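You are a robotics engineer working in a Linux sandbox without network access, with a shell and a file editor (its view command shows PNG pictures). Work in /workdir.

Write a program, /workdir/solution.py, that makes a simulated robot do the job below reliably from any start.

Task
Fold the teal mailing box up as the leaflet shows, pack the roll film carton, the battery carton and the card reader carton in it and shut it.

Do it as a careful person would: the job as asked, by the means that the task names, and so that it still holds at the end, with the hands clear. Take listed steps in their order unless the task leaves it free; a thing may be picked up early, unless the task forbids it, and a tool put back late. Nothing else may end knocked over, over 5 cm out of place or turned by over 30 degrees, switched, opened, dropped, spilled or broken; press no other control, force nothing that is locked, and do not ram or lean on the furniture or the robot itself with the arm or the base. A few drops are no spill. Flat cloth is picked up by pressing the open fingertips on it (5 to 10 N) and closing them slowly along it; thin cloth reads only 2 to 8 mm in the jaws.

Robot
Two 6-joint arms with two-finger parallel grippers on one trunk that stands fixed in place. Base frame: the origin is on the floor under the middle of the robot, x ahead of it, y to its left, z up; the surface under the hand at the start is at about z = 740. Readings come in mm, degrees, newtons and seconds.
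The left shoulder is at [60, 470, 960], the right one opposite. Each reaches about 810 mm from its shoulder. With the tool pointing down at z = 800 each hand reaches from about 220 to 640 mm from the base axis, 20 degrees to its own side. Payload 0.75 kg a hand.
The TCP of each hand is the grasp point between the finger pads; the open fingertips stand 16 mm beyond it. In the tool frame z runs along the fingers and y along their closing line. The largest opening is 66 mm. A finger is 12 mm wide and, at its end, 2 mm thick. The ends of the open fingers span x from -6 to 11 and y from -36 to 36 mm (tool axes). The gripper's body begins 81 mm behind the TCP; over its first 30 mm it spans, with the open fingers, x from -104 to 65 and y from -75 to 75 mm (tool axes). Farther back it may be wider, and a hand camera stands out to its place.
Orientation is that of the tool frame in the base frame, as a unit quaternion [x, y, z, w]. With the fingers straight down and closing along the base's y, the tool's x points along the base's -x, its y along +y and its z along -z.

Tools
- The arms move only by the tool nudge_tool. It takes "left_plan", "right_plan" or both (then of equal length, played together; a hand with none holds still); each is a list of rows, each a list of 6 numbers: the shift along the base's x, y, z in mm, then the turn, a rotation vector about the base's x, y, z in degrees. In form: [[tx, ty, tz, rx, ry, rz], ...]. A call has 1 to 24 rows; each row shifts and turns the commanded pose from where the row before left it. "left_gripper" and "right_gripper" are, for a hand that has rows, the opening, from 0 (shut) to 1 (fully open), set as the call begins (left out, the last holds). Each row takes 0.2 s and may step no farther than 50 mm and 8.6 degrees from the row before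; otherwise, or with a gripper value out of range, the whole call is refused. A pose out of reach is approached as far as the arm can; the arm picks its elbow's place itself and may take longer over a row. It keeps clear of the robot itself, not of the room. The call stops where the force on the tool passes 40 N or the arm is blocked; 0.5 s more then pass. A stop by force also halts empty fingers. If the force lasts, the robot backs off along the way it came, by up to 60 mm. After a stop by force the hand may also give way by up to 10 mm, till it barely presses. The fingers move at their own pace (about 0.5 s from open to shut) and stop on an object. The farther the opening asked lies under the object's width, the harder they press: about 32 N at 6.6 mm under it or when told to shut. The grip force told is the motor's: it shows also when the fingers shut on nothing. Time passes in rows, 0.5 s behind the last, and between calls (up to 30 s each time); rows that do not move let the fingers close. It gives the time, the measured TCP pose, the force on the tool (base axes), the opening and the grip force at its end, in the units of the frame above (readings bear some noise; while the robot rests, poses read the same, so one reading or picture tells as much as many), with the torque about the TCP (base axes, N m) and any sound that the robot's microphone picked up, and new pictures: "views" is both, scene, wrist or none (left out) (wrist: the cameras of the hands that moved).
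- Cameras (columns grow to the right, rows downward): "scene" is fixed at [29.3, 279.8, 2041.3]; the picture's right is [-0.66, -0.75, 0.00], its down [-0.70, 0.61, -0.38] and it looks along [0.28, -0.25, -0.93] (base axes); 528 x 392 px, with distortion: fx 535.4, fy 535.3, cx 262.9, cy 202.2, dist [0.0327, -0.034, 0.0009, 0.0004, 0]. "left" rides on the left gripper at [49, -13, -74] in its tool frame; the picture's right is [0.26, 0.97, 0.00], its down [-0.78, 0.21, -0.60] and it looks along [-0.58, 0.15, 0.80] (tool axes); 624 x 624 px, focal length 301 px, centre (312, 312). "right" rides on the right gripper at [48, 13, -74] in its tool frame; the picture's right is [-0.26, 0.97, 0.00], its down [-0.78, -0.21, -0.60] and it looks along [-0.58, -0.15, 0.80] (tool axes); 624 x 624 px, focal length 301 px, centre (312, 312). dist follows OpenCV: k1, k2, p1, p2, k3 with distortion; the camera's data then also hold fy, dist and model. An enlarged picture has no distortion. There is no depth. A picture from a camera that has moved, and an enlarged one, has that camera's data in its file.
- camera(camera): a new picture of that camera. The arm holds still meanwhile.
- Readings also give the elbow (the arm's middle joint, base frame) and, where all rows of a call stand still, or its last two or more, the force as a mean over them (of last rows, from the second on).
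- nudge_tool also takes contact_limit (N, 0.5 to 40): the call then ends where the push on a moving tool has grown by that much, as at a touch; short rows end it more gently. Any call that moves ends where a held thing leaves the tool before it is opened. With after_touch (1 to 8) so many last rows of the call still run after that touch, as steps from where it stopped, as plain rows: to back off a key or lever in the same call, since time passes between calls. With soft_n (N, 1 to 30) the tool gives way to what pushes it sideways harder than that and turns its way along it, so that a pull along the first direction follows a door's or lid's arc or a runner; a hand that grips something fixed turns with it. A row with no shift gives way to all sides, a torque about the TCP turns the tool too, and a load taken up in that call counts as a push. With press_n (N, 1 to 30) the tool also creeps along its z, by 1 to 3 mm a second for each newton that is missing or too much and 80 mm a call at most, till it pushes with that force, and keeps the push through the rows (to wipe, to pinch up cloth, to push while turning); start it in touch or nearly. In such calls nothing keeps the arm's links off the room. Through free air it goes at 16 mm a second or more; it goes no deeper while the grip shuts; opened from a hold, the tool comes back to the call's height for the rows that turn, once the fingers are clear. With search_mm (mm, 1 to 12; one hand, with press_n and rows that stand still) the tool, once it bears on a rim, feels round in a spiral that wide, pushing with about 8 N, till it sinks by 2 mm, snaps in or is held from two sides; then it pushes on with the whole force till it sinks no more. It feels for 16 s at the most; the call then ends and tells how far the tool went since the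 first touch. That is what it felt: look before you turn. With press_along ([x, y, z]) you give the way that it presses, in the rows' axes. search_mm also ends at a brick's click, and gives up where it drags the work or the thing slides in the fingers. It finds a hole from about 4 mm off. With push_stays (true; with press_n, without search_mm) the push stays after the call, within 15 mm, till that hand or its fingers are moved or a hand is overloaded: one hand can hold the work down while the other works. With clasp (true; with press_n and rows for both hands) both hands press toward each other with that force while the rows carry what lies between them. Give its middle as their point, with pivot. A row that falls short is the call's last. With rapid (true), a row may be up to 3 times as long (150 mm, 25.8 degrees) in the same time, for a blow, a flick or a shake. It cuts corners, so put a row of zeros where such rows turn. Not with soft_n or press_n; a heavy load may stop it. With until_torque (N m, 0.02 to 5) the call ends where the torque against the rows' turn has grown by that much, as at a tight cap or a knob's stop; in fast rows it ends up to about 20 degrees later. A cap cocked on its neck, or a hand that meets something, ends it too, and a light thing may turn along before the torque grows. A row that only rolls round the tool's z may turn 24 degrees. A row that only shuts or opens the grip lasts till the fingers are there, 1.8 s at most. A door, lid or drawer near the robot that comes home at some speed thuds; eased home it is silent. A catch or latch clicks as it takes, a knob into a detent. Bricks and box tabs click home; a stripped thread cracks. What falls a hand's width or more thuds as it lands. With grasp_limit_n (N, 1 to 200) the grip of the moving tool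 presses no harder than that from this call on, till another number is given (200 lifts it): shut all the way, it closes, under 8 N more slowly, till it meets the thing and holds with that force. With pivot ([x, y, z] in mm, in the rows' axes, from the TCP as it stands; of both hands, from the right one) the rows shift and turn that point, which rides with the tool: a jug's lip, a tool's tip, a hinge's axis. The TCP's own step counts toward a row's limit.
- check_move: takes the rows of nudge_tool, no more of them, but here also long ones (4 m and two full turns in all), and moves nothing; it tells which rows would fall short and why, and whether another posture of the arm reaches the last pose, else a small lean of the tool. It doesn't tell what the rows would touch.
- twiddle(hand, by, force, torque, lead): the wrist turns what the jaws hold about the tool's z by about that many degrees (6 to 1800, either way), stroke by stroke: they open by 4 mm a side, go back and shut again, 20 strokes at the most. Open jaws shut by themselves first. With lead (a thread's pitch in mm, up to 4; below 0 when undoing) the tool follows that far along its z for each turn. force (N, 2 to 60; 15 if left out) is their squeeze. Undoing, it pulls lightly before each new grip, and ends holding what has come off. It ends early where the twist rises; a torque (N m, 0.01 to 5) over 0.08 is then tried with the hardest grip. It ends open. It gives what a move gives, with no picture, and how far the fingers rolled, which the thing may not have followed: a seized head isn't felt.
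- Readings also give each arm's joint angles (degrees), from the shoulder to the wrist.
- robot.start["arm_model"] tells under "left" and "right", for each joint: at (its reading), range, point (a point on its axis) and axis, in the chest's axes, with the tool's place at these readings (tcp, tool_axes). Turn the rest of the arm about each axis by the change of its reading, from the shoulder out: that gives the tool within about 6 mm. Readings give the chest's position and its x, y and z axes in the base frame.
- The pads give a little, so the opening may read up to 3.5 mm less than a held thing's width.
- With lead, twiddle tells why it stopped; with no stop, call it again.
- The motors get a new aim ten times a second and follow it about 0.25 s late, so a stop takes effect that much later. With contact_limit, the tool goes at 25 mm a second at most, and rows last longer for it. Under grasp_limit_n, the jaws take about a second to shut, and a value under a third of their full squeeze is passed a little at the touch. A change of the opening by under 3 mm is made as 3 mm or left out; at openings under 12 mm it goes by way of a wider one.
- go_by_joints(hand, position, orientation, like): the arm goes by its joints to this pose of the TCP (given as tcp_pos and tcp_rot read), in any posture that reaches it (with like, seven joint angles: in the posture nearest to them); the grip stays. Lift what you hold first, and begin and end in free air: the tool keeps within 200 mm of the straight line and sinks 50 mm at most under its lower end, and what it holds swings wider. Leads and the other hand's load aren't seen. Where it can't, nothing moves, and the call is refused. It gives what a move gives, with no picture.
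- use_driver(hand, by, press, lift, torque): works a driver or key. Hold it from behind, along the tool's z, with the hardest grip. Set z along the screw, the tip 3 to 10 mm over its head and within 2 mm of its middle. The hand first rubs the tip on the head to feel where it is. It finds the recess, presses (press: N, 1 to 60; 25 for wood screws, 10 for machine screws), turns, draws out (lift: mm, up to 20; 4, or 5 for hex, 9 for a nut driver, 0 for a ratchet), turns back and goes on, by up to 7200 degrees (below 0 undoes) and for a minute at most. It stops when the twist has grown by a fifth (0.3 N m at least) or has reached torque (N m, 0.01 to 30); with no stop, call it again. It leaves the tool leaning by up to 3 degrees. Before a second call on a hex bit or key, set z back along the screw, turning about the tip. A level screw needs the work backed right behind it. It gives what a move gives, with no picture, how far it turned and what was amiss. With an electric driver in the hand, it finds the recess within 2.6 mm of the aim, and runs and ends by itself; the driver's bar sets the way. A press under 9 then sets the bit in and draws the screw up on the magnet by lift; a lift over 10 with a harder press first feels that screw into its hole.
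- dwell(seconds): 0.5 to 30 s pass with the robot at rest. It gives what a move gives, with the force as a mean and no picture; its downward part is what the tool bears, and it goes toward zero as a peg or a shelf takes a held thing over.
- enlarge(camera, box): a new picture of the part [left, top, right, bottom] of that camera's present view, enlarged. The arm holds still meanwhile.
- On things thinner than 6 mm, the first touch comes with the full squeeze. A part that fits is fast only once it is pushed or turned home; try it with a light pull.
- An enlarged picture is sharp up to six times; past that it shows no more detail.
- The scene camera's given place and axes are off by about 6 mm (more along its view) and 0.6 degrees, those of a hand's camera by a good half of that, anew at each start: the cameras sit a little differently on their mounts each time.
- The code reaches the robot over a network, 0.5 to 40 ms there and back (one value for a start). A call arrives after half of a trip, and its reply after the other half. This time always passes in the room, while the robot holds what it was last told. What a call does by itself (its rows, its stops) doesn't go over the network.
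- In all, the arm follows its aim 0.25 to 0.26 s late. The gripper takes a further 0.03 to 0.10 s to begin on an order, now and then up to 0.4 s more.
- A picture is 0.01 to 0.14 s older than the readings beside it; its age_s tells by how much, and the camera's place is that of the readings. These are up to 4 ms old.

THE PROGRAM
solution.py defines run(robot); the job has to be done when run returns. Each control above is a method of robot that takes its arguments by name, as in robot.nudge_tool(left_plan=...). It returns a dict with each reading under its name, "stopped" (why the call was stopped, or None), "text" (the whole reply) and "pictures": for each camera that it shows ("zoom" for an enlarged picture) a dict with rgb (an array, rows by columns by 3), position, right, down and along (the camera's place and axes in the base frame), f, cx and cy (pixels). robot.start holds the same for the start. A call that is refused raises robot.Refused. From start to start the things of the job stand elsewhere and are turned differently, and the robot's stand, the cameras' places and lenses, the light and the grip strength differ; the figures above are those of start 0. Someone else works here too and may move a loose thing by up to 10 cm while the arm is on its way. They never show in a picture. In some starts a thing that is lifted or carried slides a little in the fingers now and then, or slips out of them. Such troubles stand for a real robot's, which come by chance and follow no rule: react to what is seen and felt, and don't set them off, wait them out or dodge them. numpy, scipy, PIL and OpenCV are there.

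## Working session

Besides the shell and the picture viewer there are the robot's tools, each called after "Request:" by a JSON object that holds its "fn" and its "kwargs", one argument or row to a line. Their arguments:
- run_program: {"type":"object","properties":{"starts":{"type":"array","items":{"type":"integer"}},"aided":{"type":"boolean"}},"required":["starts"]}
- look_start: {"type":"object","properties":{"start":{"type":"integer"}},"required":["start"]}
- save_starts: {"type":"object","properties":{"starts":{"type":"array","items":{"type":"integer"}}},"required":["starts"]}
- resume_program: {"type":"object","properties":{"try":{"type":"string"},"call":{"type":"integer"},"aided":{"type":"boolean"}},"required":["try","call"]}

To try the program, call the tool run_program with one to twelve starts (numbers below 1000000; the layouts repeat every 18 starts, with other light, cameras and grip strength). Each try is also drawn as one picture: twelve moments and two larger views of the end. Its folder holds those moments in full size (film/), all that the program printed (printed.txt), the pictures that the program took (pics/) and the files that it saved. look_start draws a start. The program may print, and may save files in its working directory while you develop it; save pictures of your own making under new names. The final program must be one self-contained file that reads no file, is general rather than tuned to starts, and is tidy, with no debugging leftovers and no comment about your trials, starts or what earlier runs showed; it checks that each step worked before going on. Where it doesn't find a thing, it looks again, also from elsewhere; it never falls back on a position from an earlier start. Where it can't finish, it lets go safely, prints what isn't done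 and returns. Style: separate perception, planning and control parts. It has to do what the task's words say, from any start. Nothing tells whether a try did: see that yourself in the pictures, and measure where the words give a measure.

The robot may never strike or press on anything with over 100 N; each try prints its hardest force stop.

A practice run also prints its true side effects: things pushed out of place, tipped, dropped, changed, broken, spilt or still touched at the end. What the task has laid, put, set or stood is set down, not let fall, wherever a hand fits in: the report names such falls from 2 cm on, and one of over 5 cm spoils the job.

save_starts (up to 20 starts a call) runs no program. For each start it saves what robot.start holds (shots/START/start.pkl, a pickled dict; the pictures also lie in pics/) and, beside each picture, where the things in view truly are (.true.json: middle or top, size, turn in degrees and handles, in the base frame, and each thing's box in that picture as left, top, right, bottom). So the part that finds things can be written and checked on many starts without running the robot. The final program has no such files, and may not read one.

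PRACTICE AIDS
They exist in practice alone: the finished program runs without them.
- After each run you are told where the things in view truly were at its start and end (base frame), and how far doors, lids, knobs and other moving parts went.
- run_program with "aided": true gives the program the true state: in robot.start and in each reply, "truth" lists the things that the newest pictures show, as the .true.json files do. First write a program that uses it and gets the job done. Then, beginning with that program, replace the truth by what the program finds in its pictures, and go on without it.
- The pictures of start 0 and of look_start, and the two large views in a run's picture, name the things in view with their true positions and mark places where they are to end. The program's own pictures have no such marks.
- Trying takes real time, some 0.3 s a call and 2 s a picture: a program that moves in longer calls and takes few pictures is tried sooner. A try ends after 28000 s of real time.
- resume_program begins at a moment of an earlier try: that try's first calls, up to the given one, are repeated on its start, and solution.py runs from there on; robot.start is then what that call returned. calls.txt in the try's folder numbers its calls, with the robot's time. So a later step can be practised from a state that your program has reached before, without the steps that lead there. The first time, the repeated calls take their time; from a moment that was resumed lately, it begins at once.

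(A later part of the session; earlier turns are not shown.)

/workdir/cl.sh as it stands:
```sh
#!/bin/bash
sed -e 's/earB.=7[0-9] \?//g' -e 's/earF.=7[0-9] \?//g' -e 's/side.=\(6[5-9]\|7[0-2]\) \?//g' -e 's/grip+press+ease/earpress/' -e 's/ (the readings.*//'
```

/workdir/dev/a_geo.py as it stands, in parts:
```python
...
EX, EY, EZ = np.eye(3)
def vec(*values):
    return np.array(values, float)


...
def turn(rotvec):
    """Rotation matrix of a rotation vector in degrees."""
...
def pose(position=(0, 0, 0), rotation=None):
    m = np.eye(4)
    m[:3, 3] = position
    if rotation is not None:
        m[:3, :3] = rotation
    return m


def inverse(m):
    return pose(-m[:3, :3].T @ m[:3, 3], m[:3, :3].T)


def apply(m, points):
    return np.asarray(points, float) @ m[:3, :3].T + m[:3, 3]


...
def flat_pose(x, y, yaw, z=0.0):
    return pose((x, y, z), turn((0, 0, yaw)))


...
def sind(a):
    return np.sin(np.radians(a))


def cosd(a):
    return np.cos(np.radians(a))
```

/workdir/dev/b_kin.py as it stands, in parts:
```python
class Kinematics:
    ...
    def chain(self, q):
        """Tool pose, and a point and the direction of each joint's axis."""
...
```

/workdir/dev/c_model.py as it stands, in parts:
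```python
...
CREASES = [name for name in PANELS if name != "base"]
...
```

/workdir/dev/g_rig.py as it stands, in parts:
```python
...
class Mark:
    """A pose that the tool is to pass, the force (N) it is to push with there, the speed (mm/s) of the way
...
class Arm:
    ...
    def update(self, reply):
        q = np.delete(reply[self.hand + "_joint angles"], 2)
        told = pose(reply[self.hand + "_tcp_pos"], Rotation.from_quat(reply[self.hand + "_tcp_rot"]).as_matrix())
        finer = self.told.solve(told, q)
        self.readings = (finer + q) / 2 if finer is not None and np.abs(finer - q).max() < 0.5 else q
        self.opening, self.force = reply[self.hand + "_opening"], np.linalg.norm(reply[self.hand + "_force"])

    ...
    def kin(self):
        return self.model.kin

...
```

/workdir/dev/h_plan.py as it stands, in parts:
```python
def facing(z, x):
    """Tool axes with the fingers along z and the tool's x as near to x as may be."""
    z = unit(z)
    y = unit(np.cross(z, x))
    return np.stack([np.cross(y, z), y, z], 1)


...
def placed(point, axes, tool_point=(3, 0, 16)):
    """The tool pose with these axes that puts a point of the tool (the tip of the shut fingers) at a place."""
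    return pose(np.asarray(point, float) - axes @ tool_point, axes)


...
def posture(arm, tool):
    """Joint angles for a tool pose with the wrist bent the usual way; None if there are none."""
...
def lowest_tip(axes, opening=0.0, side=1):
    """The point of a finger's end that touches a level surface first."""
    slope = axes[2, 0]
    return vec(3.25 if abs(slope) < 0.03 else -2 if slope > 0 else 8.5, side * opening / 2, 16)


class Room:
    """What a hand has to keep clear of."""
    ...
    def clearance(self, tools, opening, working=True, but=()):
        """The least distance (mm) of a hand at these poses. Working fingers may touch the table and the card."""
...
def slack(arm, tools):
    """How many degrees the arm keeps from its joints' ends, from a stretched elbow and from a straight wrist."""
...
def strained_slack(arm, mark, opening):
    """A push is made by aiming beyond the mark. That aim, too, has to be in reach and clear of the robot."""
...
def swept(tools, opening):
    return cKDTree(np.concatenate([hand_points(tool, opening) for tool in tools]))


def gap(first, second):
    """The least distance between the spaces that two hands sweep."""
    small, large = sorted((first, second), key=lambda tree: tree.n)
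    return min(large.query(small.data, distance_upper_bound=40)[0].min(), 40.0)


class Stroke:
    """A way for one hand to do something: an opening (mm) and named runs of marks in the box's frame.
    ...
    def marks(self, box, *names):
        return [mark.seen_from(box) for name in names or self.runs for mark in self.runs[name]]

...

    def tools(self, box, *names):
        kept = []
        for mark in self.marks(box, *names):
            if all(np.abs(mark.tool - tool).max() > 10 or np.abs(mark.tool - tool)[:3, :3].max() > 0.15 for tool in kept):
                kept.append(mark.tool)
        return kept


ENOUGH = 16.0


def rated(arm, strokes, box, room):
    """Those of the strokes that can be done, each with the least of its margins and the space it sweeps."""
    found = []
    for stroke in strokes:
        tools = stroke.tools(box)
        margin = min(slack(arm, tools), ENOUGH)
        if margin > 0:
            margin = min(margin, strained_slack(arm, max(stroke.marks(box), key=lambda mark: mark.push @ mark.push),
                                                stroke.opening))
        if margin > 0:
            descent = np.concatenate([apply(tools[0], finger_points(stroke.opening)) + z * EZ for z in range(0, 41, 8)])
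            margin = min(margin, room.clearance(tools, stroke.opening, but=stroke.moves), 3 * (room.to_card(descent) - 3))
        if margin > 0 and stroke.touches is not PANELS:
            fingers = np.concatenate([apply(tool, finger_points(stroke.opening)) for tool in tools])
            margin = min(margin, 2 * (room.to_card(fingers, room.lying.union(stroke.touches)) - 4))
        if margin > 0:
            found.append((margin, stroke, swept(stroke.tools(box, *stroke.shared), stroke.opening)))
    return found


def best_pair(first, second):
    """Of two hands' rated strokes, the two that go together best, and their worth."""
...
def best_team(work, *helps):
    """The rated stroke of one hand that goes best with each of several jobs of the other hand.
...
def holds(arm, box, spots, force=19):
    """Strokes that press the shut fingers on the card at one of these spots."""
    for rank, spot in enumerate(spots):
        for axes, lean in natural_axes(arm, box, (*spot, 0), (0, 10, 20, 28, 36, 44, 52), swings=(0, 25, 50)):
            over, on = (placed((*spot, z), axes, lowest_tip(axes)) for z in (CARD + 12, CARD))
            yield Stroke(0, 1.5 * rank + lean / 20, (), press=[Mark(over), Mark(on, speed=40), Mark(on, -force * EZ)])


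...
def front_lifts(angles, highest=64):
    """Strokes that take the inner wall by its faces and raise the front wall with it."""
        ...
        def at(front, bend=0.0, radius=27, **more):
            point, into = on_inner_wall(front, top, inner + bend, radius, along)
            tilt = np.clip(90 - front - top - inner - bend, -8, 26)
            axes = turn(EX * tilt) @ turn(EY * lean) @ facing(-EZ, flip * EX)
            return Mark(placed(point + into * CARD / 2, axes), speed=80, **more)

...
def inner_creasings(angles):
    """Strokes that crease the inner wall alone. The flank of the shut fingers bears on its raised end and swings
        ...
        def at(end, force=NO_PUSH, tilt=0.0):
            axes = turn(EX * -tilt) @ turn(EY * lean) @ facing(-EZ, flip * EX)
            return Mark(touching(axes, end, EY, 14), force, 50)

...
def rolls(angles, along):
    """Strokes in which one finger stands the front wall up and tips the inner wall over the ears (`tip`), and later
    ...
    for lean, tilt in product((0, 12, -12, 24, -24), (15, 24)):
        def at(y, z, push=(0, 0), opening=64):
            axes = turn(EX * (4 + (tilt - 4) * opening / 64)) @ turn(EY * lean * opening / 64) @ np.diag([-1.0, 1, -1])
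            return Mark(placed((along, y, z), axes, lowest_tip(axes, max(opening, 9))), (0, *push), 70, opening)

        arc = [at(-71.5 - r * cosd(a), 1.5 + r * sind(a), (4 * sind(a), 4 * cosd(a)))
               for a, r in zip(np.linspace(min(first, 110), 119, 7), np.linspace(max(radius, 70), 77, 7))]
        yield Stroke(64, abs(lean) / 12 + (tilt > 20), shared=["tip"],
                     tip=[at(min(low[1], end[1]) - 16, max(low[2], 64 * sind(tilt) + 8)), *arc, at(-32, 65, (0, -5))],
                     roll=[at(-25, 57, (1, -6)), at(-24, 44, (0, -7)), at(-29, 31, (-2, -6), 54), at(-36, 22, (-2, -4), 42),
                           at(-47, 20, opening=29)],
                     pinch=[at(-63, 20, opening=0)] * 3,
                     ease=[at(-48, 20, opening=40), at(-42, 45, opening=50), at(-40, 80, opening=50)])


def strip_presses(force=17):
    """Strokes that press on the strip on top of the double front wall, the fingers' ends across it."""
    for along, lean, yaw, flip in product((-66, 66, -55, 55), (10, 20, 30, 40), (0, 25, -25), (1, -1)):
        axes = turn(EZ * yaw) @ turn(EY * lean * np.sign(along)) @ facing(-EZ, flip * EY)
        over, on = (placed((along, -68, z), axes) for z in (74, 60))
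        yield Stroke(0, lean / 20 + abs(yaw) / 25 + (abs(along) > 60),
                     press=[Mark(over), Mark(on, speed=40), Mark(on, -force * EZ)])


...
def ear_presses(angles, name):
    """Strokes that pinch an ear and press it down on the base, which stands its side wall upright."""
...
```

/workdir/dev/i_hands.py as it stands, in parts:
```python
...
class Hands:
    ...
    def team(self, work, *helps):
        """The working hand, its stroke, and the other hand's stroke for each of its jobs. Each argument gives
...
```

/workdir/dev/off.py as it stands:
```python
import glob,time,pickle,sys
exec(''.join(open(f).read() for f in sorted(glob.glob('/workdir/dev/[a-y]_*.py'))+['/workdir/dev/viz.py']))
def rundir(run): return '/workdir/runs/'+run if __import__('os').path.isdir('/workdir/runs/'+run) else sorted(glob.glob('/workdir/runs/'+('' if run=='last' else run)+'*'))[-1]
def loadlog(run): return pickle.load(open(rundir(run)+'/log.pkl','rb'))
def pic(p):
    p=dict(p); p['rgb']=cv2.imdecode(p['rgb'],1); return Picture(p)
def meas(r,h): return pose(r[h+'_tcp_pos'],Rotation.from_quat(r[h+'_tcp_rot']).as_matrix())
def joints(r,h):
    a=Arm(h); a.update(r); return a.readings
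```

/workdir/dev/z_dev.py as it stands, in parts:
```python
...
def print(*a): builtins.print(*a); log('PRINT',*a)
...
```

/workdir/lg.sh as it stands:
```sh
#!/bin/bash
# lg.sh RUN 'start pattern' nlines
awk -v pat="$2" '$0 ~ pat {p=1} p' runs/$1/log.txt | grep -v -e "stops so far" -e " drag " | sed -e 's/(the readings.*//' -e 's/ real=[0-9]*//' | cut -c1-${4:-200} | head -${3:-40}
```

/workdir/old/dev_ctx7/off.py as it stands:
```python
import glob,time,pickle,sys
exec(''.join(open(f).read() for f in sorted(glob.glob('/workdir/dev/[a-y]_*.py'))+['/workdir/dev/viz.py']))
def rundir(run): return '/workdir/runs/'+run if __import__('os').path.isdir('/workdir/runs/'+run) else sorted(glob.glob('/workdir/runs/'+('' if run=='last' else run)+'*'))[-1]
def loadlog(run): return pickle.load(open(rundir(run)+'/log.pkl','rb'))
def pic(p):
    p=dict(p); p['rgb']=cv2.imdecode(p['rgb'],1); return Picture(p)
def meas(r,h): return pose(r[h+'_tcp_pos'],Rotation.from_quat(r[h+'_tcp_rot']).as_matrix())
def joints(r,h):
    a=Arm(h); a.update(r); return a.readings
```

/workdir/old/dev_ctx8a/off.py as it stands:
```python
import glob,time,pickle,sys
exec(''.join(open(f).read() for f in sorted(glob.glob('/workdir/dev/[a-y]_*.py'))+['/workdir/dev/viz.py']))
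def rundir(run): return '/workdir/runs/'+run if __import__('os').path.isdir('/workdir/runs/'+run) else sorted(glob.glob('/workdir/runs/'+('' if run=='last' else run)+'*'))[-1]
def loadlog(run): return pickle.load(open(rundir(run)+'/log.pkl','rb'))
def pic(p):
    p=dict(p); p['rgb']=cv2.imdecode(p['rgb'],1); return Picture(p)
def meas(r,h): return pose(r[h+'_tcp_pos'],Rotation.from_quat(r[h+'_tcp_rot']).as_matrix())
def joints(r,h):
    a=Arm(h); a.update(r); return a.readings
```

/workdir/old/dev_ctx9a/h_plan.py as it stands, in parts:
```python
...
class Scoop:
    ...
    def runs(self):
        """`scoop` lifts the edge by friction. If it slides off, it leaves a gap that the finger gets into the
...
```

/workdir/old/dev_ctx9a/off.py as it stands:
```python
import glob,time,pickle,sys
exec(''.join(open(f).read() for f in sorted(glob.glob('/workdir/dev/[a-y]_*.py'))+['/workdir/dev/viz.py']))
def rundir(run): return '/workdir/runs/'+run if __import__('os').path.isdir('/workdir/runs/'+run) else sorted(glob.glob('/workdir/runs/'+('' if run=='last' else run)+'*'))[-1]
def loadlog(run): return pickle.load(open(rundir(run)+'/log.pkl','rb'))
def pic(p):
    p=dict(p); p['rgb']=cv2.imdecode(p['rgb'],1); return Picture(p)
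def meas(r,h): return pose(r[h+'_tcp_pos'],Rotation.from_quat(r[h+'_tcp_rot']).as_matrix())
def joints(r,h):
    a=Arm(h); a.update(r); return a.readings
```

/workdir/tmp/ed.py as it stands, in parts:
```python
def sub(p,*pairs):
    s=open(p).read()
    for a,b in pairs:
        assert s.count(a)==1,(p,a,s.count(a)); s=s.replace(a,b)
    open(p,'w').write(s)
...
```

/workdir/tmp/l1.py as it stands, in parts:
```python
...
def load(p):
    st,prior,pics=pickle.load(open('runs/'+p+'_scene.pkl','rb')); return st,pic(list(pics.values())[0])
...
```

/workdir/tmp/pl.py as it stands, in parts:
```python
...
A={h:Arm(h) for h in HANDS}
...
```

```bash
cd /workdir && ./lg.sh 053_start3 '== .*raising the front' 12 190 | ./cl.sh; echo; ./lg.sh 053_start7 '== .*shutting' 32 190 | sed -e 's/ear..=[0-9]* //g' -e 's/side.=[0-9]* //g'| ./cl.sh
```

```text
== #214 t=536 raising the front wall 1
  worth 4.5
  #217 press L[-1 2 6] e[-1 1 0] F[2 5 27] o0.0 T 312 114 -7 inner=49 
  #218 press_harder L[-1 2 6] e[-1 2 0] F[1 1 27] o0.0 T 312 114 -7 inner=49 
  #220 grip+lift+ease R[-26 -148 19] e[-1 -0 -2] F[-2 -7 4] o36.0 T 312 114 -7 inner=48 
  #221 !! stopped in row 1 (left hand): the force on the tool passed its limit at 40 N 
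  #221 grip+lift+ease R[-26 -143 22] e[-1 5 1] F[-1 2 1] o1.9 T 312 113 -7 inner=60 
PRINT While raising the front wall: a move was cut short: stopped in row 1 (left hand): the force on the tool passed its limit at 40 N 
  #222  R[-26 -143 22] e[-1 -0 -0] F[1 4 0] o24.0 T 312 113 -7 inner=49 
  #227 fit 0.87 as 0.02 box [309.8 115.9] -7.6 front=-4 top=10 inner=44 sideL=74 | T 309 115 -8 
== #227 t=560 raising the front wall 2
  worth 4.5

== #477 t=1071 shutting the lid 1
  worth 15.0
  #480 press R[-1 -68 57] e[-2 -0 -1] F[-0 -4 21] o0.0 T 334 51 1 back=23 front=90 inner=97 top=82
  #482 lift+fold L[0 0 130] e[0 2 -2] F[-3 8 1] o0.0 T 334 51 1 front=90 inner=97 wingL=91 lid=45 flap=49 wingR=91 top=82
  #483 take R[3 -104 173] e[2 -1 1] F[-1 1 -6] o0.0 T 333 50 1 back=90 front=90 inner=97 wingL=91 lid=45 flap=49 wingR=91 top=82
  #484 take R[2 -42 141] e[1 -1 -0] F[1 1 5] o49.2 T 333 49 1 back=90 front=90 inner=97 wingL=91 lid=53 flap=60 wingR=91 top=82
  #485 prop+brace L[-0 76 48] e[-0 -3 4] F[1 -0 -5] o0.0 T 333 49 1 back=90 front=90 inner=97 wingL=91 lid=54 flap=60 wingR=91 top=82
  #486 fold R[1 -32 85] e[1 -1 -2] F[8 10 -0] o50.0 T 333 49 1 back=90 front=90 inner=97 wingL=91 lid=68 flap=110 wingR=91 top=82
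  #487 tuck R[2 -37 68] e[1 -1 -0] F[7 8 -2] o50.0 T 333 49 1 back=90 front=90 inner=97 lid=77 flap=106 wingR=91 top=82
  #488 !! stopped in row 10 (right hand): the force on the tool passed its limit at 41 N 
  #488 shut R[1 -39 79] e[1 10 24] F[1 3 5] o63.8 T 333 44 1 back=86 front=90 inner=97 lid=75 flap=91 wingR=91 top=83
PRINT While shutting the lid: a move was cut short: stopped in row 10 (right hand): the force on the tool passed its limit at 41 N 
  #493 astray 0.42
  #493 fit 0.65 as 0.42 box [332.2  37.6] -0.3 front=87 top=87 inner=94 back=42 flap=68 wingR=115 | T 333 44 1 wingL=91 lid=39 flap=58 w
  #493 astray 0.42
  #495 fit 0.84 as 0.02 box [332.2  37.8] -0.2 front=87 top=87 inner=94 back=46 lid=40 flap=58 wingL=91 wingR=91 | T 333 44 1 wingL=91 l
== #495 t=1109 shutting the lid 2
  worth 15.0
  #498 press R[-1 -67 57] e[-1 1 -0] F[-1 -4 20] o0.0 T 333 44 1 back=47 front=90 inner=97 wingR=91 top=83
  #500 lift+fold L[-1 -2 131] e[-1 -1 -1] F[-5 8 3] o0.0 T 333 44 1 front=90 inner=97 wingL=91 lid=58 flap=58 wingR=91 top=83
  #501 take R[0 -104 174] e[0 -1 1] F[-1 1 -6] o0.0 T 333 44 1 back=81 front=90 inner=97 wingL=91 lid=58 flap=58 wingR=91 top=82
  #502 take R[0 -38 136] e[-0 0 -0] F[1 1 3] o50.2 T 333 44 1 back=82 front=90 inner=97 wingL=91 lid=58 flap=71 wingR=91 top=82
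  #503 prop+brace L[1 79 46] e[1 -0 2] F[-0 3 -6] o0.0 T 334 37 0 back=81 front=90 inner=97 wingL=91 lid=57 flap=80 wingR=91 top=82
  #504 fold R[2 -30 90] e[2 1 3] F[7 9 1] o50.5 T 334 38 1 back=85 front=90 inner=97 wingL=91 lid=69 flap=106 wingR=91 top=82
  #505 tuck R[2 -35 70] e[1 1 1] F[7 9 -2] o50.5 T 334 39 1 back=86 front=90 inner=97 lid=78 flap=107 wingR=90 top=82
  #506 shut R[-1 -50 50] e[-1 -2 -4] F[-0 0 19] o63.5 T 333 35 0 back=90 front=90 inner=97 lid=93 flap=87 wingR=90 top=82
  #507 ease R[1 -43 84] e[1 1 3] F[-1 -3 -4] o63.5 T 334 38 1 back=90 front=90 inner=97 lid=93 flap=87 wingR=90 top=82
  #508 ease L[2 103 64] e[2 -1 -1] F[6 -4 -6] o0.0 T 334 38 1 back=90 front=90 inner=97 lid=93 flap=87 wingR=90 top=82
  #512 fit 0.75 as 0.04 box [333.3  33. ] 0.4 front=86 top=87 inner=94 back=89 lid=89 flap=90 wingL=90 wingR=90 | T 334 38 1 
PRINT The box is folded, packed and shut.
end real s 1752 t 1156.9 {'lifting the right side wall': 1, 'folding the right side wall': 1, 'lifting the left side wall': 1, 'folding the left side wall': 1, 'folding the left front ear': 
```

```bash
cd /workdir && cat tmp/pl.py; cat > tmp/a3.py <<'EOF'
exec(open('tmp/pl.py').read())
def seg(a,b,n=12): return np.linspace(a,b,n)
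def lines(kin,q):
    tool,p,ax=kin.chain(q)
    return np.concatenate([seg(p[2],p[3],20),seg(p[3],apply(tool,(0,0,-100)))]), seg(apply(tool,(0,-76,-87)),apply(tool,(0,76,-87)))
an=dict.fromkeys(CREASES,0.0); an.update(sideL=69,sideR=69,earFL=73,earFR=73,earBL=72,earBR=72,front=25,top=5,inner=45)
an2={**an,**dict(front=90,top=50,inner=115,sideL=88,sideR=88,earFL=90,earFR=90)}
for st in ((310,110,-8),(325,100,-8),(325,95,0),(335,90,0),(335,90,-8),(330,90,8),(330,90,-16)):
  box=flat_pose(*st,740)
  room=Room(box,an); room2=Room(box,an2)
  H=rated(A['left'],holds(A['left'],box,[(0,30),(-15,40),(0,50)]),box,room)
  E=[rated(A['left'],ear_presses(an,n),box,room) for n in ('earBL','earBR')]
  S=rated(A['left'],strip_presses(),box,room2)
  for along in (32,48):
    R=rated(A['right'],rolls(an,along),box,room)
    t=best_team(R,H,*E)
    if t[0]==-np.inf: print(st,along,'none',len(R),len(H),list(map(len,E))); continue
    pin=t[1].marks(box,'pinch')[0].tool
    tools=[pose(box[:3,:3]@vec(0,y,z))@pin for y,z in((0,0),(8,14))]
    w,_,s=best_pair([(ENOUGH,Stroke(0),swept(tools,20))],S)
    tl=s.tools(box)[-1]; g=gap(swept(tools,20),swept([tl],0))
    arm,_=lines(A['right'].kin,posture(A['right'],pin))
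    d=min(np.linalg.norm(arm[:,None]-lines(A['left'].kin,posture(A['left'],pose(z*EZ)@tl))[1],axis=2).min() for z in (0,20,40,70))
    m=[x[0] for x in S if x[1] is s][0]
    ax=(inverse(box)@tl)
    print(st,along,'team %.1f'%t[0],'roll margin %.1f'%[x[0] for x in R if x[1] is t[1]][0],'cost %.1f'%t[1].cost,'| strip %.1f margin %.1f gap %.0f rail %.0f'%(w,m,g,d),apply(ax,(3,0,16)).round(),ax[:3,2].round(2),ax[:3,0].round(2))
EOF
time python3 tmp/a3.py
```

```text
exec(open('/workdir/dev/off.py').read())
A={h:Arm(h) for h in HANDS}
def desc(h,s,box):
    t=s.tools(box); z=box[:3,:3].T@t[0][:3,2]; return f"{h} tip {apply(inverse(box)@t[0],(3,0,16)).round()} z {z.round(2)} x {(box[:3,:3].T@t[0][:3,0]).round(1)} q {posture(A[h],t[0]).round()} slack {slack(A[h],t):.0f} cost {s.cost:.1f}"
def team(box,an,work,*helps,hands=HANDS):
    room=Room(box,an)
    for h in hands:
        t0=time.time(); o=HANDS[1-HANDS.index(h)]
        W=rated(A[h],work(A[h]),box,room)
        if not W: print(box[:2,3],round(yaw_of(box)),h,'none'); continue
        H=[rated(A[o],j(A[o]),box,room) for j in helps]
        if not helps:
            m,s,_=max(W,key=lambda c:c[0]-c[1].cost); w,S=m-s.cost,[s]
        else: w,*S=best_team(W,*H)
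        print(box[:2,3],round(yaw_of(box)),h,len(W),[len(x) for x in H],'worth %.1f'%w,'%.1fs'%(time.time()-t0))
        if S:
            print('   ',desc(h,S[0],box),'clear %.0f'%room.clearance(S[0].tools(box),S[0].opening))
            for s in S[1:]: print('   ',desc(o,s,box),'gap %.0f'%gap(swept(S[0].tools(box),S[0].opening),swept(s.tools(box),s.opening)))
def ck(path):
    n,st,scene=pickle.load(open('/workdir/runs/'+path,'rb'))
    for h,a in st['arms'].items():
        a=dict(a); A[h].model=ArmModel(h,a.pop('errors')); A[h].__dict__.update(a)
    return st
(310, 110, -8) 32 team 8.9 roll margin 10.9 cost 0.0 | strip 3.6 margin 11.0 gap 17 rail 46 [-66. -68.  60.] [ 0.2  0.  -1. ] [ 0. -1.  0.]
(310, 110, -8) 48 team 7.3 roll margin 9.3 cost 0.0 | strip 9.4 margin 10.9 gap 23 rail 60 [-66. -68.  60.] [ 0.2  0.  -1. ] [-0.  1.  0.]
(325, 100, -8) 32 team 9.2 roll margin 11.2 cost 0.0 | strip 3.6 margin 15.2 gap 17 rail 45 [-66. -68.  60.] [ 0.2  0.  -1. ] [-0.  1.  0.]
(325, 100, -8) 48 team 8.5 roll margin 9.5 cost 0.0 | strip 9.6 margin 15.2 gap 23 rail 60 [-66. -68.  60.] [ 0.2  0.  -1. ] [-0.  1.  0.]
(325, 95, 0) 32 team 8.1 roll margin 9.8 cost 0.0 | strip 3.6 margin 13.6 gap 17 rail 44 [-66. -68.  60.] [ 0.2  0.  -1. ] [0. 1. 0.]
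(325, 95, 0) 48 team 6.8 roll margin 7.3 cost 0.0 | strip 9.6 margin 13.6 gap 23 rail 57 [-66. -68.  60.] [ 0.2  0.  -1. ] [0. 1. 0.]
(335, 90, 0) 32 team 8.4 roll margin 9.4 cost 0.0 | strip 3.6 margin 13.1 gap 17 rail 44 [-66. -68.  60.] [ 0.2  0.  -1. ] [0. 1. 0.]
(335, 90, 0) 48 team 6.3 roll margin 6.8 cost 0.0 | strip 9.6 margin 13.1 gap 23 rail 57 [-66. -68.  60.] [ 0.2  0.  -1. ] [0. 1. 0.]
(335, 90, -8) 32 team 10.3 roll margin 12.0 cost 0.0 | strip 3.6 margin 14.4 gap 17 rail 45 [-66. -68.  60.] [ 0.2  0.  -1. ] [-0.  1.  0.]
(335, 90, -8) 48 team 9.3 roll margin 10.3 cost 0.0 | strip 9.6 margin 14.4 gap 23 rail 60 [-66. -68.  60.] [ 0.2  0.  -1. ] [-0.  1.  0.]
(330, 90, 8) 32 team 5.8 roll margin 7.0 cost 0.0 | strip 3.6 margin 11.9 gap 17 rail 42 [-66. -68.  60.] [ 0.2 -0.  -1. ] [0. 1. 0.]
(330, 90, 8) 48 team 2.8 roll margin 3.3 cost 0.0 | strip 9.6 margin 11.9 gap 23 rail 52 [-66. -68.  60.] [ 0.2 -0.  -1. ] [0. 1. 0.]
(330, 90, -16) 32 team 10.3 roll margin 13.4 cost 0.0 | strip 3.6 margin 15.8 gap 17 rail 45 [-66. -68.  60.] [ 0.2  0.  -1. ] [-0.  1.  0.]
(330, 90, -16) 48 team 11.4 roll margin 13.4 cost 0.0 | strip 9.6 margin 15.8 gap 23 rail 61 [-66. -68.  60.] [ 0.2  0.  -1. ] [-0.  1.  0.]
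real	0m9.829s
user	0m9.854s
sys	0m0.116s
```

```bash
cd /workdir && cat > tmp/a4.py <<'EOF'
exec(open('tmp/a3.py').read().split('for st in')[0])
arm=A['left']
for st in ((310,110,-8),(325,100,-12)):
  box=flat_pose(*st,740); room=Room(box,an); room2=Room(box,an2)
  R=rated(A['right'],rolls(an,46),box,room); pin=max(R,key=lambda c:c[0]-c[1].cost)[1].marks(box,'pinch')[0].tool
  tools=[pose(box[:3,:3]@vec(0,y,z))@pin for y,z in((0,0),(8,14))]
  fore,_=lines(A['right'].kin,posture(A['right'],pin))
  for lean,yaw,tilt,flip in product((10,16,22),(0,25,-25,45,-45),(0,),(1,-1)):
    axes = turn(EZ * yaw) @ turn(EY * -lean) @ facing(-EZ, flip * EY)
    on=box@placed((-66,-68,60),axes); 
    q=posture(arm,on)
    if q is None: continue
    d=min(np.linalg.norm(fore[:,None]-lines(arm.kin,posture(arm,pose(z*EZ)@on))[1],axis=2).min() for z in (0,20,40,70))
    print(st,lean,yaw,flip,q.round(),'slack %.0f strained %.0f %.0f clear %.0f gap %.0f rail %.0f'%(slack(arm,[on]),strained_slack(arm,Mark(on,-17*EZ),0),strained_slack(arm,Mark(on,-33*EZ),0),room2.clearance([on],0),gap(swept(tools,20),swept([on],0)),d))
EOF
python3 tmp/a4.py
```

```text
(310, 110, -8) 10 0 1 [ 72.  29.  98. -12.  49. -19.] slack 38 strained 11 3 clear 15 gap 23 rail 59
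(310, 110, -8) 10 0 -1 [ 71.  28.  99. -12.  48. 161.] slack 11 strained 11 4 clear 15 gap 21 rail 60
(310, 110, -8) 10 25 1 [ 72.  32.  93. -12.  56.   6.] slack 35 strained 9 0 clear 15 gap 20 rail 70
(310, 110, -8) 10 -25 1 [ 70.  27. 101.  -9.  44. -47.] slack 34 strained 5 -2 clear 15 gap 22 rail 56
(310, 110, -8) 10 -25 -1 [ 70.  27. 102.  -9.  43. 133.] slack 33 strained 8 1 clear 15 gap 20 rail 55
(310, 110, -8) 10 45 1 [ 72.  34.  90. -11.  60.  24.] slack 33 strained 8 -2 clear 15 gap 18 rail 87
(310, 110, -8) 10 45 -1 [  72.   33.   91.  -11.   60. -155.] slack 17 strained 5 -1 clear 15 gap 17 rail 93
(310, 110, -8) 10 -45 1 [ 69.  26. 103.  -4.  41. -71.] slack 31 strained 6 -0 clear 15 gap 13 rail 62
(310, 110, -8) 10 -45 -1 [ 68.  26. 104.  -4.  41. 108.] slack 31 strained 11 5 clear 15 gap 18 rail 59
(310, 110, -8) 16 0 1 [ 74.  28. 100. -20.  46. -10.] slack 36 strained 5 -7 clear 11 gap 28 rail 70
(310, 110, -8) 16 0 -1 [ 74.  28. 102. -21.  46. 170.] slack 2 strained 6 -6 clear 11 gap 27 rail 72
(310, 110, -8) 16 25 1 [ 75.  32.  93. -19.  56.  13.] slack 35 strained 3 -10 clear 11 gap 28 rail 78
(310, 110, -8) 16 25 -1 [  75.   31.   95.  -19.   56. -167.] slack 5 strained 2 -9 clear 11 gap 28 rail 83
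(310, 110, -8) 16 -25 1 [ 72.  25. 106. -17.  37. -38.] slack 27 strained -0 -7 clear 11 gap 29 rail 68
(310, 110, -8) 16 -25 -1 [ 72.  25. 107. -17.  37. 141.] slack 27 strained 3 -5 clear 11 gap 27 rail 68
(310, 110, -8) 16 45 1 [ 74.  35.  87. -17.  64.  29.] slack 32 strained 3 -11 clear 11 gap 25 rail 91
(310, 110, -8) 16 45 -1 [  74.   35.   89.  -17.   63. -150.] slack 22 strained -0 -11 clear 11 gap 25 rail 97
(310, 110, -8) 16 -45 1 [ 70.  24. 109.  -9.  32. -67.] slack 22 strained 3 -5 clear 11 gap 21 rail 72
(310, 110, -8) 16 -45 -1 [ 69.  24. 109.  -8.  32. 112.] slack 22 strained 7 -2 clear 11 gap 24 rail 70
(310, 110, -8) 22 0 1 [ 77.  28. 103. -30.  45.  -0.] slack 35 strained -4 -17 clear 5 gap 36 rail 82
(310, 110, -8) 22 25 1 [ 77.  33.  93. -26.  58.  19.] slack 34 strained -6 -20 clear 5 gap 34 rail 88
(310, 110, -8) 22 25 -1 [  78.   32.   95.  -26.   57. -160.] slack 12 strained -5 -19 clear 5 gap 35 rail 92
(310, 110, -8) 22 -25 1 [ 74.  24. 110. -28.  32. -27.] slack 22 strained -5 -15 clear 5 gap 35 rail 81
(310, 110, -8) 22 -25 -1 [ 74.  24. 111. -28.  31. 153.] slack 19 strained -3 -14 clear 5 gap 33 rail 81
(310, 110, -8) 22 45 1 [ 77.  37.  85. -22.  68.  34.] slack 30 strained -7 -21 clear 5 gap 30 rail 96
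(310, 110, -8) 22 45 -1 [  77.   37.   87.  -22.   67. -146.] slack 26 strained -6 -21 clear 5 gap 33 rail 101
(310, 110, -8) 22 -45 1 [ 71.  22. 114. -16.  24. -58.] slack 14 strained -2 -13 clear 5 gap 30 rail 84
(310, 110, -8) 22 -45 -1 [ 70.  22. 114. -16.  24. 120.] slack 14 strained -2 -12 clear 7 gap 30 rail 82
(325, 100, -12) 10 0 1 [ 70.  30.  96. -11.  49. -25.] slack 37 strained 16 2 clear 23 gap 23 rail 59
(325, 100, -12) 10 0 -1 [ 70.  29.  98. -11.  48. 155.] slack 17 strained 16 3 clear 25 gap 21 rail 60
(325, 100, -12) 10 25 1 [ 71.  32.  92. -12.  55.   1.] slack 35 strained 14 -0 clear 24 gap 20 rail 70
(325, 100, -12) 10 -25 1 [ 69.  28. 100.  -8.  44. -53.] slack 34 strained 11 5 clear 19 gap 22 rail 57
(325, 100, -12) 10 -25 -1 [ 68.  28. 100.  -8.  44. 126.] slack 34 strained 15 6 clear 22 gap 20 rail 56
(325, 100, -12) 10 45 1 [ 71.  35.  88. -11.  60.  19.] slack 32 strained 13 -2 clear 22 gap 18 rail 87
(325, 100, -12) 10 45 -1 [  71.   34.   90.  -11.   60. -160.] slack 12 strained 12 -2 clear 19 gap 17 rail 93
(325, 100, -12) 10 -45 1 [ 67.  27. 101.  -3.  42. -78.] slack 32 strained 15 7 clear 21 gap 13 rail 64
(325, 100, -12) 10 -45 -1 [ 67.  27. 101.  -3.  42. 101.] slack 32 strained 18 7 clear 26 gap 18 rail 61
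(325, 100, -12) 16 0 1 [ 73.  29.  99. -20.  45. -16.] slack 35 strained 6 -7 clear 17 gap 28 rail 71
(325, 100, -12) 16 0 -1 [ 72.  28. 101. -20.  45. 164.] slack 8 strained 6 -7 clear 19 gap 27 rail 72
(325, 100, -12) 16 25 1 [ 74.  33.  92. -20.  55.   8.] slack 34 strained 5 -10 clear 18 gap 28 rail 78
(325, 100, -12) 16 -25 1 [ 71.  26. 105. -15.  37. -45.] slack 27 strained 6 -5 clear 14 gap 29 rail 69
(325, 100, -12) 16 -25 -1 [ 70.  26. 105. -15.  36. 134.] slack 26 strained 8 -4 clear 17 gap 27 rail 69
(325, 100, -12) 16 45 1 [ 73.  36.  86. -17.  63.  25.] slack 31 strained 4 -11 clear 17 gap 25 rail 91
(325, 100, -12) 16 45 -1 [  73.   35.   88.  -17.   63. -155.] slack 17 strained 4 -10 clear 14 gap 25 rail 97
(325, 100, -12) 16 -45 1 [ 68.  25. 107.  -6.  33. -75.] slack 23 strained 8 -3 clear 18 gap 21 rail 74
(325, 100, -12) 16 -45 -1 [ 67.  25. 107.  -5.  32. 104.] slack 22 strained 8 -3 clear 21 gap 24 rail 72
(325, 100, -12) 22 0 1 [ 75.  28. 102. -29.  43.  -6.] slack 33 strained -4 -18 clear 10 gap 36 rail 84
(325, 100, -12) 22 25 1 [ 76.  33.  93. -27.  56.  15.] slack 34 strained -6 -20 clear 10 gap 34 rail 88
(325, 100, -12) 22 25 -1 [  76.   33.   95.  -27.   56. -165.] slack 7 strained -5 -20 clear 10 gap 35 rail 92
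(325, 100, -12) 22 -25 1 [ 72.  25. 109. -25.  30. -34.] slack 20 strained -3 -15 clear 9 gap 35 rail 82
(325, 100, -12) 22 -25 -1 [ 72.  24. 110. -25.  30. 145.] slack 20 strained -3 -15 clear 10 gap 33 rail 82
(325, 100, -12) 22 45 1 [ 76.  38.  85. -23.  67.  29.] slack 29 strained -7 -21 clear 10 gap 30 rail 96
(325, 100, -12) 22 45 -1 [  76.   37.   86.  -23.   66. -150.] slack 22 strained -6 -21 clear 9 gap 33 rail 101
(325, 100, -12) 22 -45 1 [ 69.  23. 112. -11.  24. -69.] slack 14 strained -2 -13 clear 10 gap 30 rail 86
(325, 100, -12) 22 -45 -1 [ 68.  23. 113. -10.  23. 109.] slack 13 strained -2 -10 clear 10 gap 30 rail 84
```

```bash
cd /workdir && ls shots | tr '\n' ' '; ls shots/0 shots/0/pics; cat > tmp/lay.py <<'EOF'
import json,glob
def layout(k):
    T={}
    for f in glob.glob(f'/workdir/shots/{k}/pics/*.true.json'):
        d=json.load(open(f)); d=d if isinstance(d,list) else d.get('things',d)
        for t in d: T[t['name']]=t
    return T
EOF
python3 - <<'EOF'
exec(open('/workdir/tmp/lay.py').read())
import numpy as np
for k in range(18):
    T=layout(k)
    print(k,' | '.join(f"{n[:8]} {np.round(t.get('centre',t.get('top'))[:2]).astype(int).tolist()} {t['yaw']:.0f}"+(f" {t['size'][:2]}" if 'carton' not in n else '') for n,t in T.items() if 'carton' in n or 'board' in n))
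EOF
```

```text
0 1 10 11 12 13 14 15 16 17 2 3 4 5 6 7 8 9 shots/0:
pics
start.pkl

shots/0/pics:
000_left.json
000_left.png
000_left.true.json
000_right.json
000_right.png
000_right.true.json
000_scene.json
000_scene.png
000_scene.true.json
0 roll fil [421, -374] 12 | battery  [411, -289] 3 | card rea [394, -206] 11 | mail ord [408, -290] 8 [130.0, 260.0]
1 roll fil [604, -172] 100 | battery  [519, -177] 91 | card rea [435, -190] 99
2 roll fil [409, -200] -96 | battery  [492, -218] -105 | card rea [577, -229] -97 | mail ord [493, -216] -100 [130.0, 260.0]
3 roll fil [544, -299] 88 | battery  [459, -287] 79 | card rea [374, -284] 87 | mail ord [459, -291] 84 [130.0, 260.0]
4 roll fil [401, -154] -78 | battery  [485, -145] -87 | card rea [569, -129] -79
5 roll fil [536, -252] 82 | battery  [453, -230] 73 | card rea [369, -217] 81
6 roll fil [537, -226] 85 | battery  [453, -209] 76 | card rea [368, -201] 84 | mail ord [453, -212] 81 [130.0, 260.0]
7 roll fil [335, -228] -100 | battery  [417, -251] -109 | card rea [500, -267] -101 | mail ord [417, -248] -104 [130.0, 260.0]
8 roll fil [508, -153] 81 | battery  [425, -132] 72 | card rea [341, -118] 80 | mail ord [425, -135] 77 [130.0, 260.0]
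9 roll fil [463, -272] 89 | battery  [378, -262] 80 | card rea [293, -260] 88 | mail ord [378, -265] 85 [130.0, 260.0]
10 roll fil [391, -219] -65 | battery  [471, -191] -74 | card rea [549, -156] -66 | mail ord [470, -188] -69 [130.0, 260.0]
11 roll fil [577, -126] 112 | battery  [495, -150] 103 | card rea [416, -181] 111 | mail ord [496, -153] 108 [130.0, 260.0]
12 roll fil [417, -311] 4 | battery  [420, -226] -5 | card rea [415, -141] 3 | mail ord [417, -226] 0 [130.0, 260.0]
13 roll fil [502, -159] 93 | battery  [417, -155] 84 | card rea [332, -159] 92 | mail ord [417, -158] 89 [130.0, 260.0]
14 roll fil [542, -146] 103 | battery  [457, -157] 94 | card rea [374, -175] 102 | mail ord [458, -160] 99 [130.0, 260.0]
15 roll fil [329, -221] -79 | battery  [414, -214] -88 | card rea [498, -199] -80 | mail ord [413, -211] -83 [130.0, 260.0]
16 roll fil [549, -167] 92 | battery  [464, -161] 83 | card rea [379, -163] 91 | mail ord [464, -164] 88 [130.0, 260.0]
17 roll fil [312, -198] -84 | battery  [397, -199] -93 | card rea [482, -191] -85 | mail ord [397, -196] -88 [130.0, 260.0]
```

```bash
cd /workdir && cat > tmp/a5.py <<'EOF'
exec(open('tmp/a3.py').read().split('for st in')[0])
a0={**an,**dict(front=0,top=2,inner=18)}
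for st in ((315,172,0),(305,165,-4),(310,150,-6),(310,110,-8)):
    box=flat_pose(*st,740)
    team(box,a0,lambda arm:inner_creasings(a0),lambda arm:holds(arm,box,[(0,20),(0,35),(0,100)]))
a1={**an,**dict(front=0,top=5,inner=46)}
print('raise')
for st in ((310,110,-8),(330,105,-12),(320,110,-12)):
  for hi in (64,80):
    box=flat_pose(*st,740)
    team(box,a1,lambda arm:front_lifts(a1,hi),lambda arm:holds(arm,box,[(0,-10),(0,5),(0,20),(0,35)]),hands=['right'])
EOF
time python3 tmp/a5.py
```

```text
[315. 172.] 0 left 21 [0] worth -inf 0.3s
[315. 172.] 0 right 11 [88] worth 8.7 0.7s
    right tip [   2. -200.    5.] z [ 0.2  0.  -1. ] x [-1.   0.  -0.2] q [ 64.  44.  83. -14.  49.  73.] slack 15 cost 4.2 clear 32
    left tip [-1. 15. 16.] z [-0.  -0.2 -1. ] x [-0.1 -1.   0.2] q [ 43.  24. 119.  16.  32. 113.] slack 20 cost 0.5 gap 30
[305. 165.] -4 left 18 [0] worth -inf 0.4s
[305. 165.] -4 right 16 [87] worth 10.5 0.9s
    right tip [  -1. -200.    5.] z [ 0.  0. -1.] x [-1.  0.  0.] q [62. 44. 82.  0. 54. 66.] slack 15 cost 3.8 clear 41
    left tip [-0. 15. 16.] z [-0.  -0.2 -1. ] x [-0.1 -1.   0.2] q [ 45.  24. 119.  16.  31. 113.] slack 20 cost 0.5 gap 28
[310. 150.] -6 left 15 [3] worth -inf 0.5s
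[310. 150.] -6 right 18 [91] worth 11.6 0.8s
    right tip [  -1. -200.    5.] z [ 0.  0. -1.] x [-1.  0.  0.] q [61. 41. 86.  0. 52. 67.] slack 18 cost 3.8 clear 41
    left tip [-0. 15. 16.] z [-0.  -0.2 -1. ] x [-0.1 -1.   0.2] q [ 46.  26. 116.  15.  33. 114.] slack 21 cost 0.5 gap 29
[310. 110.] -8 left 6 [17] worth -inf 0.5s
[310. 110.] -8 right 24 [94] worth 12.1 0.9s
    right tip [  -1. -200.    5.] z [ 0.  0. -1.] x [-1.  0.  0.] q [60. 36. 97.  0. 46. 68.] slack 15 cost 0.0 clear 40
    left tip [  0. 100.  15.] z [ 0.  0. -1.] x [-0.6 -0.8  0. ] q [ 44.  26. 116.   0.  39.  89.] slack 27 cost 3.0 gap 40
raise
[310. 110.] -8 right 17 [115] worth 4.9 1.5s
    right tip [  -0. -175.   56.] z [-0.   0.4 -0.9] x [-1.  0.  0.] q [ 55.  24. 113.  31.  22.  36.] slack 10 cost 0.0 clear 39
    left tip [ 2. 30. 16.] z [ 0.1 -0.2 -1. ] x [ 0.4 -0.9  0.2] q [ 50.  27. 113.   9.  31. 145.] slack 19 cost 5.0 gap 23
[310. 110.] -8 right 7 [115] worth -0.1 1.4s
    right tip [ -25. -175.   56.] z [-0.   0.4 -0.9] x [-1.  0.  0.] q [ 59.  22. 116.  30.  20.  40.] slack 6 cost 1.0 clear 18
    left tip [-0. 30. 17.] z [-0.  -0.3 -0.9] x [-0.1 -0.9  0.3] q [ 43.  28. 116.  35.  31.  92.] slack 19 cost 5.5 gap 23
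[330. 105.] -12 right 17 [125] worth 6.9 1.3s
    right tip [   0. -175.   56.] z [-0.   0.4 -0.9] x [-1. -0.  0.] q [ 55.  24. 114.  29.  21.  42.] slack 9 cost 0.0 clear 43
    left tip [ -0. -14.  18.] z [-0.  -0.6 -0.8] x [-0.  -0.8  0.6] q [ 40.  34. 110.  64.  36.  62.] slack 25 cost 1.8 gap 21
[330. 105.] -12 right 7 [125] worth -0.3 1.5s
    right tip [  -0. -175.   56.] z [ 0.4  0.4 -0.8] x [-0.9  0.2 -0.4] q [ 69.  24. 118. -67.  21. 146.] slack 9 cost 2.0 clear 9
    left tip [ 2. 31. 17.] z [ 0.2 -0.3 -0.9] x [ 0.4 -0.8  0.3] q [ 45.  27. 116.  28.  21. 125.] slack 10 cost 5.5 gap 19
[320. 110.] -12 right 17 [123] worth 6.6 1.1s
    right tip [  25. -175.   56.] z [-0.   0.4 -0.9] x [1. 0. 0.] q [  54.   24.  112.   29.   22. -139.] slack 10 cost 1.0 clear 11
    left tip [ -0. -14.  18.] z [-0.  -0.6 -0.8] x [-0.  -0.8  0.6] q [ 41.  33. 113.  65.  36.  60.] slack 25 cost 1.8 gap 21
[320. 110.] -12 right 6 [123] worth -2.8 1.2s
    right tip [ -25. -175.   56.] z [-0.   0.4 -0.9] x [-1. -0.  0.] q [ 60.  22. 116.  25.  18.  50.] slack 1 cost 1.0 clear 14
    left tip [ -0. -14.  18.] z [-0.  -0.6 -0.8] x [-0.  -0.8  0.6] q [ 41.  33. 113.  65.  36.  60.] slack 25 cost 1.8 gap 12
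real	0m13.805s
user	0m13.852s
sys	0m0.100s
```

```bash
cd /workdir && cp -r dev old/dev_ctx10a && cat tmp/ed.py && python3 - <<'EOF'
exec(open('/workdir/tmp/ed.py').read())
sub('/workdir/dev/h_plan.py',
('''        def at(y, z, push=(0, 0), opening=64):
            axes = turn(EX * (4 + (tilt - 4) * opening / 64)) @ turn(EY * lean * opening / 64) @ np.diag([-1.0, 1, -1])
            return Mark(placed((along, y, z), axes, lowest_tip(axes, max(opening, 9))), (0, *push), 70, opening)

        arc = [at(-71.5 - r * cosd(a), 1.5 + r * sind(a), (4 * sind(a), 4 * cosd(a)))
               for a, r in zip(np.linspace(min(first, 110), 119, 7), np.linspace(max(radius, 70), 77, 7))]
        yield Stroke(64, abs(lean) / 12 + (tilt > 20), shared=["tip"],
                     tip=[at(min(low[1], end[1]) - 16, max(low[2], 64 * sind(tilt) + 8)), *arc, at(-32, 65, (0, -5))],
                     roll=[at(-25, 57, (1, -6)), at(-24, 44, (0, -7)), at(-29, 31, (-2, -6), 54), at(-36, 22, (-2, -4), 42),
                           at(-47, 20, opening=29)],
                     pinch=[at(-63, 20, opening=0)] * 3,
                     ease=[at(-48, 20, opening=40), at(-42, 45, opening=50), at(-40, 80, opening=50)])
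''','''        def at(y, z, push=(0, 0), opening=64, slant=1.0):
            axes = turn(EX * (4 + (tilt - 4) * slant)) @ turn(EY * lean * slant) @ np.diag([-1.0, 1, -1])
            return Mark(placed((along, y, z), axes, lowest_tip(axes, max(opening, 9))), (0, *push), 70, opening)

        def inside(y, z, opening, push=(0, 0)):
            return at(y, z, push, opening, opening / 64)

        arc = [at(-71.5 - r * cosd(a), 1.5 + r * sind(a), (4 * sind(a), 4 * cosd(a)), opening)
               for a, r, opening in zip(np.linspace(min(first, 110), 119, 7), np.linspace(max(radius, 70), 77, 7),
                                        (24, 24, 44, 44, 64, 64, 64))]
        over = [at(-32, 65, (0, -5)), at(-25, 57, (1, -6)), at(-24, 44, (0, -7))]
        yield Stroke(24, abs(lean) / 12 + (tilt > 20), shared=["tip"],
                     tip=[at(min(low[1], end[1]) - 16, max(low[2], 30), opening=24), *arc, over[0]],
                     roll=[*over[1:], inside(-29, 31, 54, (-2, -6)), inside(-36, 22, 42, (-2, -4)), inside(-47, 20, 29)],
                     pinch=[inside(-63, 20, 0)] * 3,
                     ease=[inside(-48, 20, 40), inside(-42, 45, 50), inside(-40, 80, 50)],
                     undo=[inside(-36, 22, 42), inside(-24, 33, 56), at(-18, 48), at(-18, 70), at(-40, 95), at(-70, 110)])
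'''),
('''    def tools(self, box, *names):
        kept = []
        for mark in self.marks(box, *names):
            if all(np.abs(mark.tool - tool).max() > 10 or np.abs(mark.tool - tool)[:3, :3].max() > 0.15 for tool in kept):
                kept.append(mark.tool)
        return kept
''','''    def tools(self, box, *names):
        kept = []
        for mark in self.marks(box, *names):
            if all(np.abs(mark.tool - tool).max() > 10 or np.abs(mark.tool - tool)[:3, :3].max() > 0.15 for tool in kept):
                kept.append(mark.tool)
        return kept

    @property
    def widest(self):
        return max(mark.opening or self.opening for marks in self.runs.values() for mark in marks)
'''),
('''                                                stroke.opening))
''','''                                                stroke.widest))
'''),
('room.clearance(tools, stroke.opening, but=stroke.moves)','room.clearance(tools, stroke.widest, but=stroke.moves)'),
('swept(stroke.tools(box, *stroke.shared), stroke.opening)','swept(stroke.tools(box, *stroke.shared), stroke.widest)'),
('product((-66, 66, -55, 55), (10, 20, 30, 40), (0, 25, -25), (1, -1))','product((-66, 66, -55, 55), (10, 14, 20, 30), (0, 20, -20), (1, -1))'),
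)
EOF
cat > tmp/a6.py <<'EOF'
exec(open('tmp/a3.py').read().split('for st in')[0])
a0={**an,**dict(front=0,top=2,inner=18)}; a1={**an,**dict(front=0,top=5,inner=46)}
R,Lf=A['right'],A['left']
for st in ((310,110,-8),(325,105,-12),(320,120,-12),(320,120,-18),(330,115,-18),(315,130,-14),(335,105,-18)):
  out=[]
  for d in ((0,0,0),(7,5,3),(-7,-5,-3)):
    box=flat_pose(*(vec(*st)+d),740)
    def T(a,work,*helps):
        room=Room(box,a); return best_team(rated(R,work,box,room),*(rated(Lf,h,box,room) for h in helps))
    c=T(a0,inner_creasings(a0),holds(Lf,box,[(0,20),(0,35),(0,100)]))
    f=T(a1,front_lifts(a1),holds(Lf,box,[(0,-10),(0,5),(0,20),(0,35)]))
    t=T(an,rolls(an,46),holds(Lf,box,[(0,30),(-15,40),(0,50)]),ear_presses(an,'earBL'),ear_presses(an,'earBR'))
    s='crease %.0f(c%.1f) raise %.0f roll %.0f'%(c[0],c[1].cost if len(c)>1 else -1,f[0],t[0])
    if len(t)>1:
        pin=t[1].marks(box,'pinch')[0].tool
        tools=[pose(box[:3,:3]@vec(0,y,z))@pin for y,z in((0,0),(8,14))]
        w,_,p=best_pair([(ENOUGH,Stroke(0),swept(tools,20))],rated(Lf,strip_presses(),box,Room(box,an2)))
        tl=p.tools(box)[-1]
        arm,_=lines(R.kin,posture(R,pin))
        dd=min(np.linalg.norm(arm[:,None]-lines(Lf.kin,posture(Lf,pose(z*EZ)@tl))[1],axis=2).min() for z in (0,20,40,70))
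        s+='(c%.0f) strip %.0f rail %.0f plate %.0f'%(t[1].cost,w,dd,strained_slack(Lf,Mark(tl,-33*EZ),0))
    out.append(s)
  print(st,' | '.join(out))
EOF
time python3 tmp/a6.py
```

```text
def sub(p,*pairs):
    s=open(p).read()
    for a,b in pairs:
        assert s.count(a)==1,(p,a,s.count(a)); s=s.replace(a,b)
    open(p,'w').write(s)
def between(p,a,b,new):
    s=open(p).read(); i=s.index(a); j=s.index(b,i) if b else len(s); open(p,'w').write(s[:i]+new+s[j:])
(310, 110, -8) crease 12(c0.0) raise 5 roll 7(c0) strip 9 rail 59 plate 3 | crease 12(c1.8) raise 5 roll 5(c0) strip 9 rail 58 plate 2 | crease 13(c0.0) raise 6 roll 11(c0) strip 7 rail 48 plate 3
(325, 105, -12) crease 12(c0.0) raise 7 roll 9(c0) strip 9 rail 59 plate 3 | crease 12(c1.8) raise 7 roll 5(c0) strip 9 rail 58 plate 2 | crease 13(c0.0) raise 6 roll 11(c0) strip 9 rail 56 plate -4
(320, 120, -12) crease 12(c1.8) raise 6 roll 6(c0) strip 10 rail 56 plate -2 | crease 12(c1.8) raise 5 roll 2(c0) strip 9 rail 56 plate -3 | crease 12(c1.8) raise 5 roll 8(c0) strip 8 rail 57 plate -1
(320, 120, -18) crease 10(c1.8) raise 4 roll 7(c0) strip 9 rail 56 plate -1 | crease 12(c1.8) raise 4 roll 5(c0) strip 10 rail 56 plate -1 | crease 10(c0.5) raise 5 roll 10(c0) strip 7 rail 62 plate -2
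(330, 115, -18) crease 12(c1.8) raise 4 roll 8(c0) strip 10 rail 56 plate -1 | crease 12(c1.8) raise 4 roll 4(c0) strip 10 rail 56 plate -2 | crease 10(c0.5) raise 5 roll 10(c0) strip 9 rail 56 plate -1
(315, 130, -14) crease 12(c1.8) raise 3 roll 5(c0) strip 9 rail 56 plate -0 | crease 12(c3.8) raise 2 roll 1(c0) strip 10 rail 56 plate -1 | crease 10(c0.5) raise 4 roll 7(c0) strip 7 rail 62 plate -2
(335, 105, -18) crease 12(c1.8) raise 5 roll 10(c0) strip 9 rail 56 plate -3 | crease 12(c1.8) raise 6 roll 6(c0) strip 9 rail 59 plate 4 | crease 10(c0.5) raise 5 roll 11(c0) strip 10 rail 56 plate -2
real	0m52.471s
user	0m52.518s
sys	0m0.088s
```

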